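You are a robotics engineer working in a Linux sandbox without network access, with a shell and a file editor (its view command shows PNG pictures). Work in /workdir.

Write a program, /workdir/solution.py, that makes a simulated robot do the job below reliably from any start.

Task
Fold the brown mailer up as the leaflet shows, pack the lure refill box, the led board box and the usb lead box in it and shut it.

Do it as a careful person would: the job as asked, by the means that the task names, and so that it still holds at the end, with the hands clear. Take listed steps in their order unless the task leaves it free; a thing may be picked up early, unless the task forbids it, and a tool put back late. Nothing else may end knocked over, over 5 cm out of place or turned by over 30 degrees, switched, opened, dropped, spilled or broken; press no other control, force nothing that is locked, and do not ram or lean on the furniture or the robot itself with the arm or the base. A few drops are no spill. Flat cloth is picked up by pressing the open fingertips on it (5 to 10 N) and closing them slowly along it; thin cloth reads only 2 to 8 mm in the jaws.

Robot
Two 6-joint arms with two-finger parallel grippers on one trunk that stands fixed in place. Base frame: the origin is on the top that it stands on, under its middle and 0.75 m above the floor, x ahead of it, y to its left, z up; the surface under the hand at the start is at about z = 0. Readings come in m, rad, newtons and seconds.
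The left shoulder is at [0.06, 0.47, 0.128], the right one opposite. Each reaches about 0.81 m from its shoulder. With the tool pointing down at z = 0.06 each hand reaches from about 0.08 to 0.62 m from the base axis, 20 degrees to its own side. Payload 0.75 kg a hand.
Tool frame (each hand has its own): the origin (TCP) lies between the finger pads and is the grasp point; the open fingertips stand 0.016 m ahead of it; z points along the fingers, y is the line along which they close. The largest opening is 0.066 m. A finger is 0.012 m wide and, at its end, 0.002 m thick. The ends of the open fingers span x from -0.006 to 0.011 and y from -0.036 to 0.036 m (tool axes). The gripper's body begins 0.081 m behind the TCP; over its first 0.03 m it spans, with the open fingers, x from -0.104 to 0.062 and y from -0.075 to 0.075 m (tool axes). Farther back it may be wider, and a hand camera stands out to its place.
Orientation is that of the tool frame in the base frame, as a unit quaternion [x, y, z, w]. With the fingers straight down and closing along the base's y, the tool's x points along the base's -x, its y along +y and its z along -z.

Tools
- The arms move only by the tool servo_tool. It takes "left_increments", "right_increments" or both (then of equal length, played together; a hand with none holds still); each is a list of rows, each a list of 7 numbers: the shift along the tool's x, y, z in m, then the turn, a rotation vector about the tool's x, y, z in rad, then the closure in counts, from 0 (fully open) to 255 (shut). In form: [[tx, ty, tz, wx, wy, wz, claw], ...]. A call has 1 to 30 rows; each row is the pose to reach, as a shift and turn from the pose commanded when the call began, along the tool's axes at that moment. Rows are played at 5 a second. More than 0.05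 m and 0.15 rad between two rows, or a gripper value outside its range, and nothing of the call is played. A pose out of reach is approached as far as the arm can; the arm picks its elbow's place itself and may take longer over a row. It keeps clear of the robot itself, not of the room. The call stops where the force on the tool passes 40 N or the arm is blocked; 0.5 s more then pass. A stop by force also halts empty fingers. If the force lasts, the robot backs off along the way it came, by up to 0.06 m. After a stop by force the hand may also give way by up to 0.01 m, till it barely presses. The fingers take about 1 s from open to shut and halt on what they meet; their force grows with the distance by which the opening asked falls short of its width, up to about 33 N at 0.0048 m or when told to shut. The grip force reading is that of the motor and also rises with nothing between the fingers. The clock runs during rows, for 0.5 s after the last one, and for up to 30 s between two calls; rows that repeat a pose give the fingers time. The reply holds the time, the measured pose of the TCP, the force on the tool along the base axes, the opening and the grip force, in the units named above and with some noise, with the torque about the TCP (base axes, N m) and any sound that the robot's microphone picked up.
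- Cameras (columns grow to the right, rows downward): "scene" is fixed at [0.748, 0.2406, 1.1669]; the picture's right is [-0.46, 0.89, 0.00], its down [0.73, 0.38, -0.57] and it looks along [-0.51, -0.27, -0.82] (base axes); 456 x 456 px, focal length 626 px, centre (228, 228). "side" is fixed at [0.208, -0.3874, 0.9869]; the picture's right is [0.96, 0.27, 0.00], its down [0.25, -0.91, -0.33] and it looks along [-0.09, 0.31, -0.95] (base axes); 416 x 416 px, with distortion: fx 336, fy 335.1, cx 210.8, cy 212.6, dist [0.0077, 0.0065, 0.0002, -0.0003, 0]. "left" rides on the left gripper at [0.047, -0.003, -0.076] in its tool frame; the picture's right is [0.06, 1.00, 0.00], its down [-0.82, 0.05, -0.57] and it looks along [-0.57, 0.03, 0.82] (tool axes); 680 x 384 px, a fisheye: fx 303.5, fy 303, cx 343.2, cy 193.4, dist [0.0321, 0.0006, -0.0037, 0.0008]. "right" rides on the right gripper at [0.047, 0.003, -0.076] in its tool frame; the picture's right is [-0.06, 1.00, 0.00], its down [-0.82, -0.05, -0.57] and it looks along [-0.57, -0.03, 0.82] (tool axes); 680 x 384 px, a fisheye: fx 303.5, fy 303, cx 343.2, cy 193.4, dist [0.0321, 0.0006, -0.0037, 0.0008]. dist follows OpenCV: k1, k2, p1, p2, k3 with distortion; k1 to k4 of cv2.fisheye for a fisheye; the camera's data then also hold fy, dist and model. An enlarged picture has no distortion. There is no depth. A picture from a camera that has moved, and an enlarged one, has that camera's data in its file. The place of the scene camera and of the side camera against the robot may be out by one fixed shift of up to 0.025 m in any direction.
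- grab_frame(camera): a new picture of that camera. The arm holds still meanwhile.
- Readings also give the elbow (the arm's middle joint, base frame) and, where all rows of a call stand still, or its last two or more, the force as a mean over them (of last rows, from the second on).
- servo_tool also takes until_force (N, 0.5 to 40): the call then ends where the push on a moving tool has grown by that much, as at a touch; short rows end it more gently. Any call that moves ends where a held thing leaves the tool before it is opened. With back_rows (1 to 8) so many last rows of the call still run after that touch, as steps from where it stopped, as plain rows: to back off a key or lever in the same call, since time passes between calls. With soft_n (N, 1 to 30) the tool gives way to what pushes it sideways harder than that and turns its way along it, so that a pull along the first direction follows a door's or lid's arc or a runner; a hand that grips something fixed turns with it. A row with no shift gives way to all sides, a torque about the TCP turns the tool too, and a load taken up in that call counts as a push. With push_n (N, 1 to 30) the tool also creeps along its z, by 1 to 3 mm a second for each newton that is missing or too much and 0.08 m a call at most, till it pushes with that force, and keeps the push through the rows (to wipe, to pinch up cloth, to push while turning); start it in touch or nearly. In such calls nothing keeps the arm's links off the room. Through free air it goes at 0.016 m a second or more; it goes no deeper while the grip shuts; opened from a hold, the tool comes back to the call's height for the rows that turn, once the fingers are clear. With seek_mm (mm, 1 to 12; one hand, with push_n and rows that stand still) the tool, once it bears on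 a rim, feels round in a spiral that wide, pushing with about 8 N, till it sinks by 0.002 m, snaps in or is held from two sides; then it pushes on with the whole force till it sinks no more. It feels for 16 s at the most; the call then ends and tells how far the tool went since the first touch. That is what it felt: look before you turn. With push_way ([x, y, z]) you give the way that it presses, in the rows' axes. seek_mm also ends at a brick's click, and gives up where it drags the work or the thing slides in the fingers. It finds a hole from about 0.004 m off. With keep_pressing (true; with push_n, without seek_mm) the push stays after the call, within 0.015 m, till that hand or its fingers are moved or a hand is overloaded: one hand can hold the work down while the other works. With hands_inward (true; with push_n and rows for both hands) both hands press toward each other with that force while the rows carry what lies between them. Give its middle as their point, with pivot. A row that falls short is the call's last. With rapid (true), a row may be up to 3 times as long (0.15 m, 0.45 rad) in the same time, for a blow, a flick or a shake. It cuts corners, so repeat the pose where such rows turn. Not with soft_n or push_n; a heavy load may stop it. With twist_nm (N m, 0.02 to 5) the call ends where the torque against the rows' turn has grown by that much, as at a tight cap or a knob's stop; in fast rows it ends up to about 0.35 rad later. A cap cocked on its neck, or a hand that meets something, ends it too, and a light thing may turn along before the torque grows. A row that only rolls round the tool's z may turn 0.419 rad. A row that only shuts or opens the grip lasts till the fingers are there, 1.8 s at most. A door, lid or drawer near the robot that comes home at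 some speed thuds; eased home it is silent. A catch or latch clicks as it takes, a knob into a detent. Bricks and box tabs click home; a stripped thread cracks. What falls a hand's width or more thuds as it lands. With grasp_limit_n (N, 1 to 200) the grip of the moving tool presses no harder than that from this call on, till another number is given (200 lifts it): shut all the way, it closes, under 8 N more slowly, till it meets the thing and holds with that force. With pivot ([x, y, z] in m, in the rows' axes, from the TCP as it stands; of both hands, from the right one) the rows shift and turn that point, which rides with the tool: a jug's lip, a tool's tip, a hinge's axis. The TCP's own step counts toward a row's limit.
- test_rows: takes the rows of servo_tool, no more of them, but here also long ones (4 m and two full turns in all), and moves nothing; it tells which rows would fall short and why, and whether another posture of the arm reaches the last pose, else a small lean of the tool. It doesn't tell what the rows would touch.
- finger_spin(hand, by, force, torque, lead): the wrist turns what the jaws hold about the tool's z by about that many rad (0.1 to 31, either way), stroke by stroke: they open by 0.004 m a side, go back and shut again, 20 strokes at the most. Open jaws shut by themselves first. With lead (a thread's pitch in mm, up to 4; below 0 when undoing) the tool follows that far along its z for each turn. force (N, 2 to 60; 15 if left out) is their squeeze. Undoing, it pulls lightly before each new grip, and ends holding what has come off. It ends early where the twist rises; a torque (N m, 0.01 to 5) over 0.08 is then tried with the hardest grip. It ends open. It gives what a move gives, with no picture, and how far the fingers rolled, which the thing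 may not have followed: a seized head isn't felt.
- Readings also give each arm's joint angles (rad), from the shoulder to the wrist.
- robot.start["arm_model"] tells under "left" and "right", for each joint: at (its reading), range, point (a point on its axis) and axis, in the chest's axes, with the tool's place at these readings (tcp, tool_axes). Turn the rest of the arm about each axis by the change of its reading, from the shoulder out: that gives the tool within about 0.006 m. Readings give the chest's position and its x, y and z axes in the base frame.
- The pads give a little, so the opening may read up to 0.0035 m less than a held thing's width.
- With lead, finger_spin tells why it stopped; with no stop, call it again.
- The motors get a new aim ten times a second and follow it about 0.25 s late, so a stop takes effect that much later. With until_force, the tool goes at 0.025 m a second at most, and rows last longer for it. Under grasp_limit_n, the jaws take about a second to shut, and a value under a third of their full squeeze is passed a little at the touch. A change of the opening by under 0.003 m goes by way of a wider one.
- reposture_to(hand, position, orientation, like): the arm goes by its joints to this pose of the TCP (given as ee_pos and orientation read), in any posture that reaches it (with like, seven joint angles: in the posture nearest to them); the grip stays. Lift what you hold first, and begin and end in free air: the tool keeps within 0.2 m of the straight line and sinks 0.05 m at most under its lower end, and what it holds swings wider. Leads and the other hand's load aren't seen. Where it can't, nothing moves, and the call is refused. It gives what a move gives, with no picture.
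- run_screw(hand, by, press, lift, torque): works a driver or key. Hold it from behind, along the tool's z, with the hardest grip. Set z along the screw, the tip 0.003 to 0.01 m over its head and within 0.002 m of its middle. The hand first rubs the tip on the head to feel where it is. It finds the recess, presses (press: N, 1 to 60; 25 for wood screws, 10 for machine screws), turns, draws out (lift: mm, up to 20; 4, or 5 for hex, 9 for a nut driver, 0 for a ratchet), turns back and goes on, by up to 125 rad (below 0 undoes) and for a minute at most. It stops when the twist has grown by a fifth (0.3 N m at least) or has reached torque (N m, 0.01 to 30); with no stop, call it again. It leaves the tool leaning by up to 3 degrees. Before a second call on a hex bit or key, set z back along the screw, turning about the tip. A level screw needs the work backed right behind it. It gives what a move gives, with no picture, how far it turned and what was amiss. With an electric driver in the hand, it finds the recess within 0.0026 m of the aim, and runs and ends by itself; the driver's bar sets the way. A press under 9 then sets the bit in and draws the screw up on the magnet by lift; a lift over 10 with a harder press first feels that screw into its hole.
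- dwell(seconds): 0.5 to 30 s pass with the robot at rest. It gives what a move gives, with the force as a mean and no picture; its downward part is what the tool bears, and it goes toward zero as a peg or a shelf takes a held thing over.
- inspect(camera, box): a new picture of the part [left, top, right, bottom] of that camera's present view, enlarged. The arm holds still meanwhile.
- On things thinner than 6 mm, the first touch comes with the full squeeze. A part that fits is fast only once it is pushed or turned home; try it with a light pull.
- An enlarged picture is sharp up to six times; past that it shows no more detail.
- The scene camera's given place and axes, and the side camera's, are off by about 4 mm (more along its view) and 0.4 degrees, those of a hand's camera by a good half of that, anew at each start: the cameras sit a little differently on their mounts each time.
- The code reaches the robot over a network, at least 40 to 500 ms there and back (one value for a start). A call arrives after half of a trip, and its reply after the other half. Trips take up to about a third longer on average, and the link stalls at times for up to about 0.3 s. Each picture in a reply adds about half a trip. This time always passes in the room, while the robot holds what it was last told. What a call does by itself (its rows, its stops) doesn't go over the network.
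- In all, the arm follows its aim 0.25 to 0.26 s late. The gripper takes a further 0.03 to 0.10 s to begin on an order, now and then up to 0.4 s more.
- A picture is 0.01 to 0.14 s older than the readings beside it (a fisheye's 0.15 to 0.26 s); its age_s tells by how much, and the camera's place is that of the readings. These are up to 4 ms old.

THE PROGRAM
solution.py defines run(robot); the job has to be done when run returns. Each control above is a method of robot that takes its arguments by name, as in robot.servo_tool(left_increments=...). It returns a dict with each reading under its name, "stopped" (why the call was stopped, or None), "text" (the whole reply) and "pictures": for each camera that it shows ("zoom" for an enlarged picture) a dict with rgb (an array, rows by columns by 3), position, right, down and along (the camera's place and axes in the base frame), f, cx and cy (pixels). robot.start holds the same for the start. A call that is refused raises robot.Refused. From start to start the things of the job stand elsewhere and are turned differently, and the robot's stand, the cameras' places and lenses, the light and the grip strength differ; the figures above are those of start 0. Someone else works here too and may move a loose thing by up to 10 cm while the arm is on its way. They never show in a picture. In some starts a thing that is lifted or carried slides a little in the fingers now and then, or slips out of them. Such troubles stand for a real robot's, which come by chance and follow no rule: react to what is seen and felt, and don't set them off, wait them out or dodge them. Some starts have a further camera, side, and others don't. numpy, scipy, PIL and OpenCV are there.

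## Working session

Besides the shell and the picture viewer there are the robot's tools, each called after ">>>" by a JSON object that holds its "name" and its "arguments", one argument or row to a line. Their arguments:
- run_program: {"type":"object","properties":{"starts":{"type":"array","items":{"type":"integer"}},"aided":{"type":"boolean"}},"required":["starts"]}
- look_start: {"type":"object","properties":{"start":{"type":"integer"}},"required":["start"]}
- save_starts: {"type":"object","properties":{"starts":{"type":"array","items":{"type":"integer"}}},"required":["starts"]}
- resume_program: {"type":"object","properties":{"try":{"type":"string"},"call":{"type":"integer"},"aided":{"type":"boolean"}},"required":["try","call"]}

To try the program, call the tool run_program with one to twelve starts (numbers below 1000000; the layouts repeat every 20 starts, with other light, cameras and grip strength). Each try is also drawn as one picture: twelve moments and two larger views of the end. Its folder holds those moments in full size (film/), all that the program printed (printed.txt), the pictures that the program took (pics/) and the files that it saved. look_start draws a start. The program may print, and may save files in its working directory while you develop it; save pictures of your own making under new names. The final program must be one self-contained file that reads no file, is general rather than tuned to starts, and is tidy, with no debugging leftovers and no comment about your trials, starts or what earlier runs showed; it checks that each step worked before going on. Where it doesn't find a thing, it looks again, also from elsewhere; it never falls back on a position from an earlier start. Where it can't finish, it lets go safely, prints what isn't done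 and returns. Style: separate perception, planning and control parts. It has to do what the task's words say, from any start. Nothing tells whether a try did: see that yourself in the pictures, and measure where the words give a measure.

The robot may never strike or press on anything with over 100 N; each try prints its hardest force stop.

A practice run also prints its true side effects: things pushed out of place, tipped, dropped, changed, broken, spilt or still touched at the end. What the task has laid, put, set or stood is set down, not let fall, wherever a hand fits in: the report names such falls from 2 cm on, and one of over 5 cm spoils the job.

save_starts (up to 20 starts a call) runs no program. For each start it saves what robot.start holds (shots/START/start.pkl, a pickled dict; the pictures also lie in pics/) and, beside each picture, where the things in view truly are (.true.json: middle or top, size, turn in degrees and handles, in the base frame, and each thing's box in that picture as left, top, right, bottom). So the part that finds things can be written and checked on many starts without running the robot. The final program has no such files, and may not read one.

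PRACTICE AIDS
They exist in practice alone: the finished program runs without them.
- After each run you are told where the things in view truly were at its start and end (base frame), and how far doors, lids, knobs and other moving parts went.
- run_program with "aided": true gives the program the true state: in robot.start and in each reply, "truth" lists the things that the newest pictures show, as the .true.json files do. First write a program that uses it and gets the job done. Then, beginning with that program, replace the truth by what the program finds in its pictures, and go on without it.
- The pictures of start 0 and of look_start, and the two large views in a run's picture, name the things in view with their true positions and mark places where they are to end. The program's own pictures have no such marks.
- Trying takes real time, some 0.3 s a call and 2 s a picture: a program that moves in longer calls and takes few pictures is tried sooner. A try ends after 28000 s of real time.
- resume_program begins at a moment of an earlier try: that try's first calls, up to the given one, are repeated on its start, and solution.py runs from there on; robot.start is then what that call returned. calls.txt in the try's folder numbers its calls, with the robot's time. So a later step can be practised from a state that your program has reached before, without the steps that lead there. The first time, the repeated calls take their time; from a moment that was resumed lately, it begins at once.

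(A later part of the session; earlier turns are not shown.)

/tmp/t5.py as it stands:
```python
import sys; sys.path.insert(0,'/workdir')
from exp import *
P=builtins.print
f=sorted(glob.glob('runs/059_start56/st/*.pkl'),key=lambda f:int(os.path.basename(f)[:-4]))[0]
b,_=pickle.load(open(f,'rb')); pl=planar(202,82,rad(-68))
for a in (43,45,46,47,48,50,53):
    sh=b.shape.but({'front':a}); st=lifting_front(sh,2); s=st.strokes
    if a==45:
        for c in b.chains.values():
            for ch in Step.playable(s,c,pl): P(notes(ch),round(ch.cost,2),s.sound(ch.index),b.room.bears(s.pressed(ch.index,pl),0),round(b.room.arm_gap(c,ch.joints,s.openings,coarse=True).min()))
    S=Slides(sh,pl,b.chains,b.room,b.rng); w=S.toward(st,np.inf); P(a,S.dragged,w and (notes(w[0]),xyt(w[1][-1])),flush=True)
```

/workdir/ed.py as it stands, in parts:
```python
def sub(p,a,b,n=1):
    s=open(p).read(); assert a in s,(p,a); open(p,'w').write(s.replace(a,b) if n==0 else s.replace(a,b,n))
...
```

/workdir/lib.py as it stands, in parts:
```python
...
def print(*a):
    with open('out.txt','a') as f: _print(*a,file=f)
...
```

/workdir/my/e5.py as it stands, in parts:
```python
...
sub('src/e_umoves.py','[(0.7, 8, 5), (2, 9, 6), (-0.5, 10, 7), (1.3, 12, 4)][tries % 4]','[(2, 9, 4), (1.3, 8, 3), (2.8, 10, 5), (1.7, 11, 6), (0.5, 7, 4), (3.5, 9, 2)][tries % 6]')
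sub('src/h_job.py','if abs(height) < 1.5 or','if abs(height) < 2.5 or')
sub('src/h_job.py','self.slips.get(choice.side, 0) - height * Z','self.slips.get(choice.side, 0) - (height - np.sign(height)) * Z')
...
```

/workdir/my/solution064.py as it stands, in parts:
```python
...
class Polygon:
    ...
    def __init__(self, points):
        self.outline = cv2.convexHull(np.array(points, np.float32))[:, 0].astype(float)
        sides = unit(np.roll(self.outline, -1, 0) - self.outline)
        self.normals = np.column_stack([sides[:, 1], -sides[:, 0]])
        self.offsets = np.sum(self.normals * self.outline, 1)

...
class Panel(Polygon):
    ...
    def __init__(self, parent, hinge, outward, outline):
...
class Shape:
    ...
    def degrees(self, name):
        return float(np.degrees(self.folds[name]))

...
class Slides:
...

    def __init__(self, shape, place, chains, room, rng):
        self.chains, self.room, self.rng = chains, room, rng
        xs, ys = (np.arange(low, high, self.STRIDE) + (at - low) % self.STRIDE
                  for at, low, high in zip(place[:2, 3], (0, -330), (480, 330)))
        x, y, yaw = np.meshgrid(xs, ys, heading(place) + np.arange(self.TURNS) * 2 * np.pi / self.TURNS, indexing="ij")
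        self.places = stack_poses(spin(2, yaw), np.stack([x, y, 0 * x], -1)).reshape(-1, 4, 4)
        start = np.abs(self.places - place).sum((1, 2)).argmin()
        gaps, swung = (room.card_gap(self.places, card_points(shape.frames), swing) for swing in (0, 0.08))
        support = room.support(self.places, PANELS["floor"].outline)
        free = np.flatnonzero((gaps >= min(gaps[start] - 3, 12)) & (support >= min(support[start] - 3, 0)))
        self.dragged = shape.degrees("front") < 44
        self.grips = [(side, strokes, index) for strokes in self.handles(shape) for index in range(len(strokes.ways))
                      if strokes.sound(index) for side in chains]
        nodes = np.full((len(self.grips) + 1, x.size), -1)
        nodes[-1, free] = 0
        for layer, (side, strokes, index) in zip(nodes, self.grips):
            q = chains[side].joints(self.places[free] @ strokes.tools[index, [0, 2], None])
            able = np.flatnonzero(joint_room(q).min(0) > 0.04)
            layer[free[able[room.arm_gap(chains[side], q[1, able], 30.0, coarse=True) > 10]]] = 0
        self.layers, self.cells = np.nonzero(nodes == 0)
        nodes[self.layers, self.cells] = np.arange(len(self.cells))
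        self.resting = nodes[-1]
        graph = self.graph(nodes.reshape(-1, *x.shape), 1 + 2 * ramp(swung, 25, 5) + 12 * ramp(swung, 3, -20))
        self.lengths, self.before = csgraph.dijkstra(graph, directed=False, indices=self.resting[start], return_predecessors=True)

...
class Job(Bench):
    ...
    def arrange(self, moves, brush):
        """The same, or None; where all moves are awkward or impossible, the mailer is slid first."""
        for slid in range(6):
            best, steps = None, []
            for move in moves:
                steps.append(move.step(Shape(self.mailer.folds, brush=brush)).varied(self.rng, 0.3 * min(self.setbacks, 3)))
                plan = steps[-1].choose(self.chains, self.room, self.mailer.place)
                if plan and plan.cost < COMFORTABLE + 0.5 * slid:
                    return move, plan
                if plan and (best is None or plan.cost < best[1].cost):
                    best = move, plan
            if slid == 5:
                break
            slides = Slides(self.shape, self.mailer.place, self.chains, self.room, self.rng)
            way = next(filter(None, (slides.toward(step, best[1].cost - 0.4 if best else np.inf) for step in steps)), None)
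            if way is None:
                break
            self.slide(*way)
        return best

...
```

```bash
cd /workdir; sed -n 3,14p src/e_tslides.py; python3 - <<'EOF'
import sys; sys.path.insert(0,'/workdir')
from ed import *
T='src/e_tslides.py'
sub(T,"def __init__(self, shape, place, chains, room, rng):\n",'def __init__(self, shape, place, chains, room, rng, cornered=False):\n        """A mailer that is cornered is dragged by its floor even if its front wall is half up."""\n')
sub(T,'shape.degrees("front") < 44','shape.degrees("front") < (62 if cornered else 44)')
sub('src/h_job.py',"self.chains, self.room, self.rng)\n            way","self.chains, self.room, self.rng, cornered=brush > 0)\n            way")
EOF
sed -i 's/b.room,b.rng); w=/b.room,b.rng,True); w=/; s/if a==45:/if 0:/; s/(43,45,46,47,48,50,53)/(45,50)/' /tmp/t5.py
(timeout 30 python3 /tmp/t5.py > /tmp/t5.txt 2>&1 &); N=1 timeout 65 python3 mock.py 16 2>&1 | tail -1 | tee /tmp/m.txt; cat /tmp/t5.txt
if grep -q "^16 ok" /tmp/m.txt && grep -q "^45 True ('" /tmp/t5.txt; then cat src/*.py > solution.py; fi; python3 -c "import solution; print(callable(solution.run))"; diff my/solution064.py solution.py
```

```text
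class Slides:
    """All places to which the mailer can be slid, on a grid through where it stands.

    It is led by its front wall, or by a side wall once the tuck flap hangs over the front one.
    While the front wall is too low to be pinched, the mailer is dragged by a fingertip and cannot be turned.
    """

    STRIDE, TURNS, REGRIP = 20.0, 36, 400.0

    def __init__(self, shape, place, chains, room, rng):
        self.chains, self.room, self.rng = chains, room, rng
        xs, ys = (np.arange(low, high, self.STRIDE) + (at - low) % self.STRIDE
16 ok [340.9 -98.3  69.7] slides 11 sim 758 cpu 50 0.0 1.4 <25> 0.1 0.0 0.7 1.6 1.3 1.0 1.6 0.5 1.1 1.7 0.4 |7| 0.0 0.0 0.0 |8| 0.0 0.0 1.2 1.3
45 True ('L:x=-40,y=20,azi=0,lea=0,rol=240', array([182., 222., -68.]))
50 True ('L:x=40,y=20,azi=0,lea=0,rol=0', array([182., 222., -68.]))
True
1897c1897,1898
<     def __init__(self, shape, place, chains, room, rng):
---
>     def __init__(self, shape, place, chains, room, rng, cornered=False):
>         """A mailer that is cornered is dragged by its floor even if its front wall is half up."""
1907c1908
<         self.dragged = shape.degrees("front") < 44
---
>         self.dragged = shape.degrees("front") < (62 if cornered else 44)
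2739c2740
<             slides = Slides(self.shape, self.mailer.place, self.chains, self.room, self.rng)
---
>             slides = Slides(self.shape, self.mailer.place, self.chains, self.room, self.rng, cornered=brush > 0)
```

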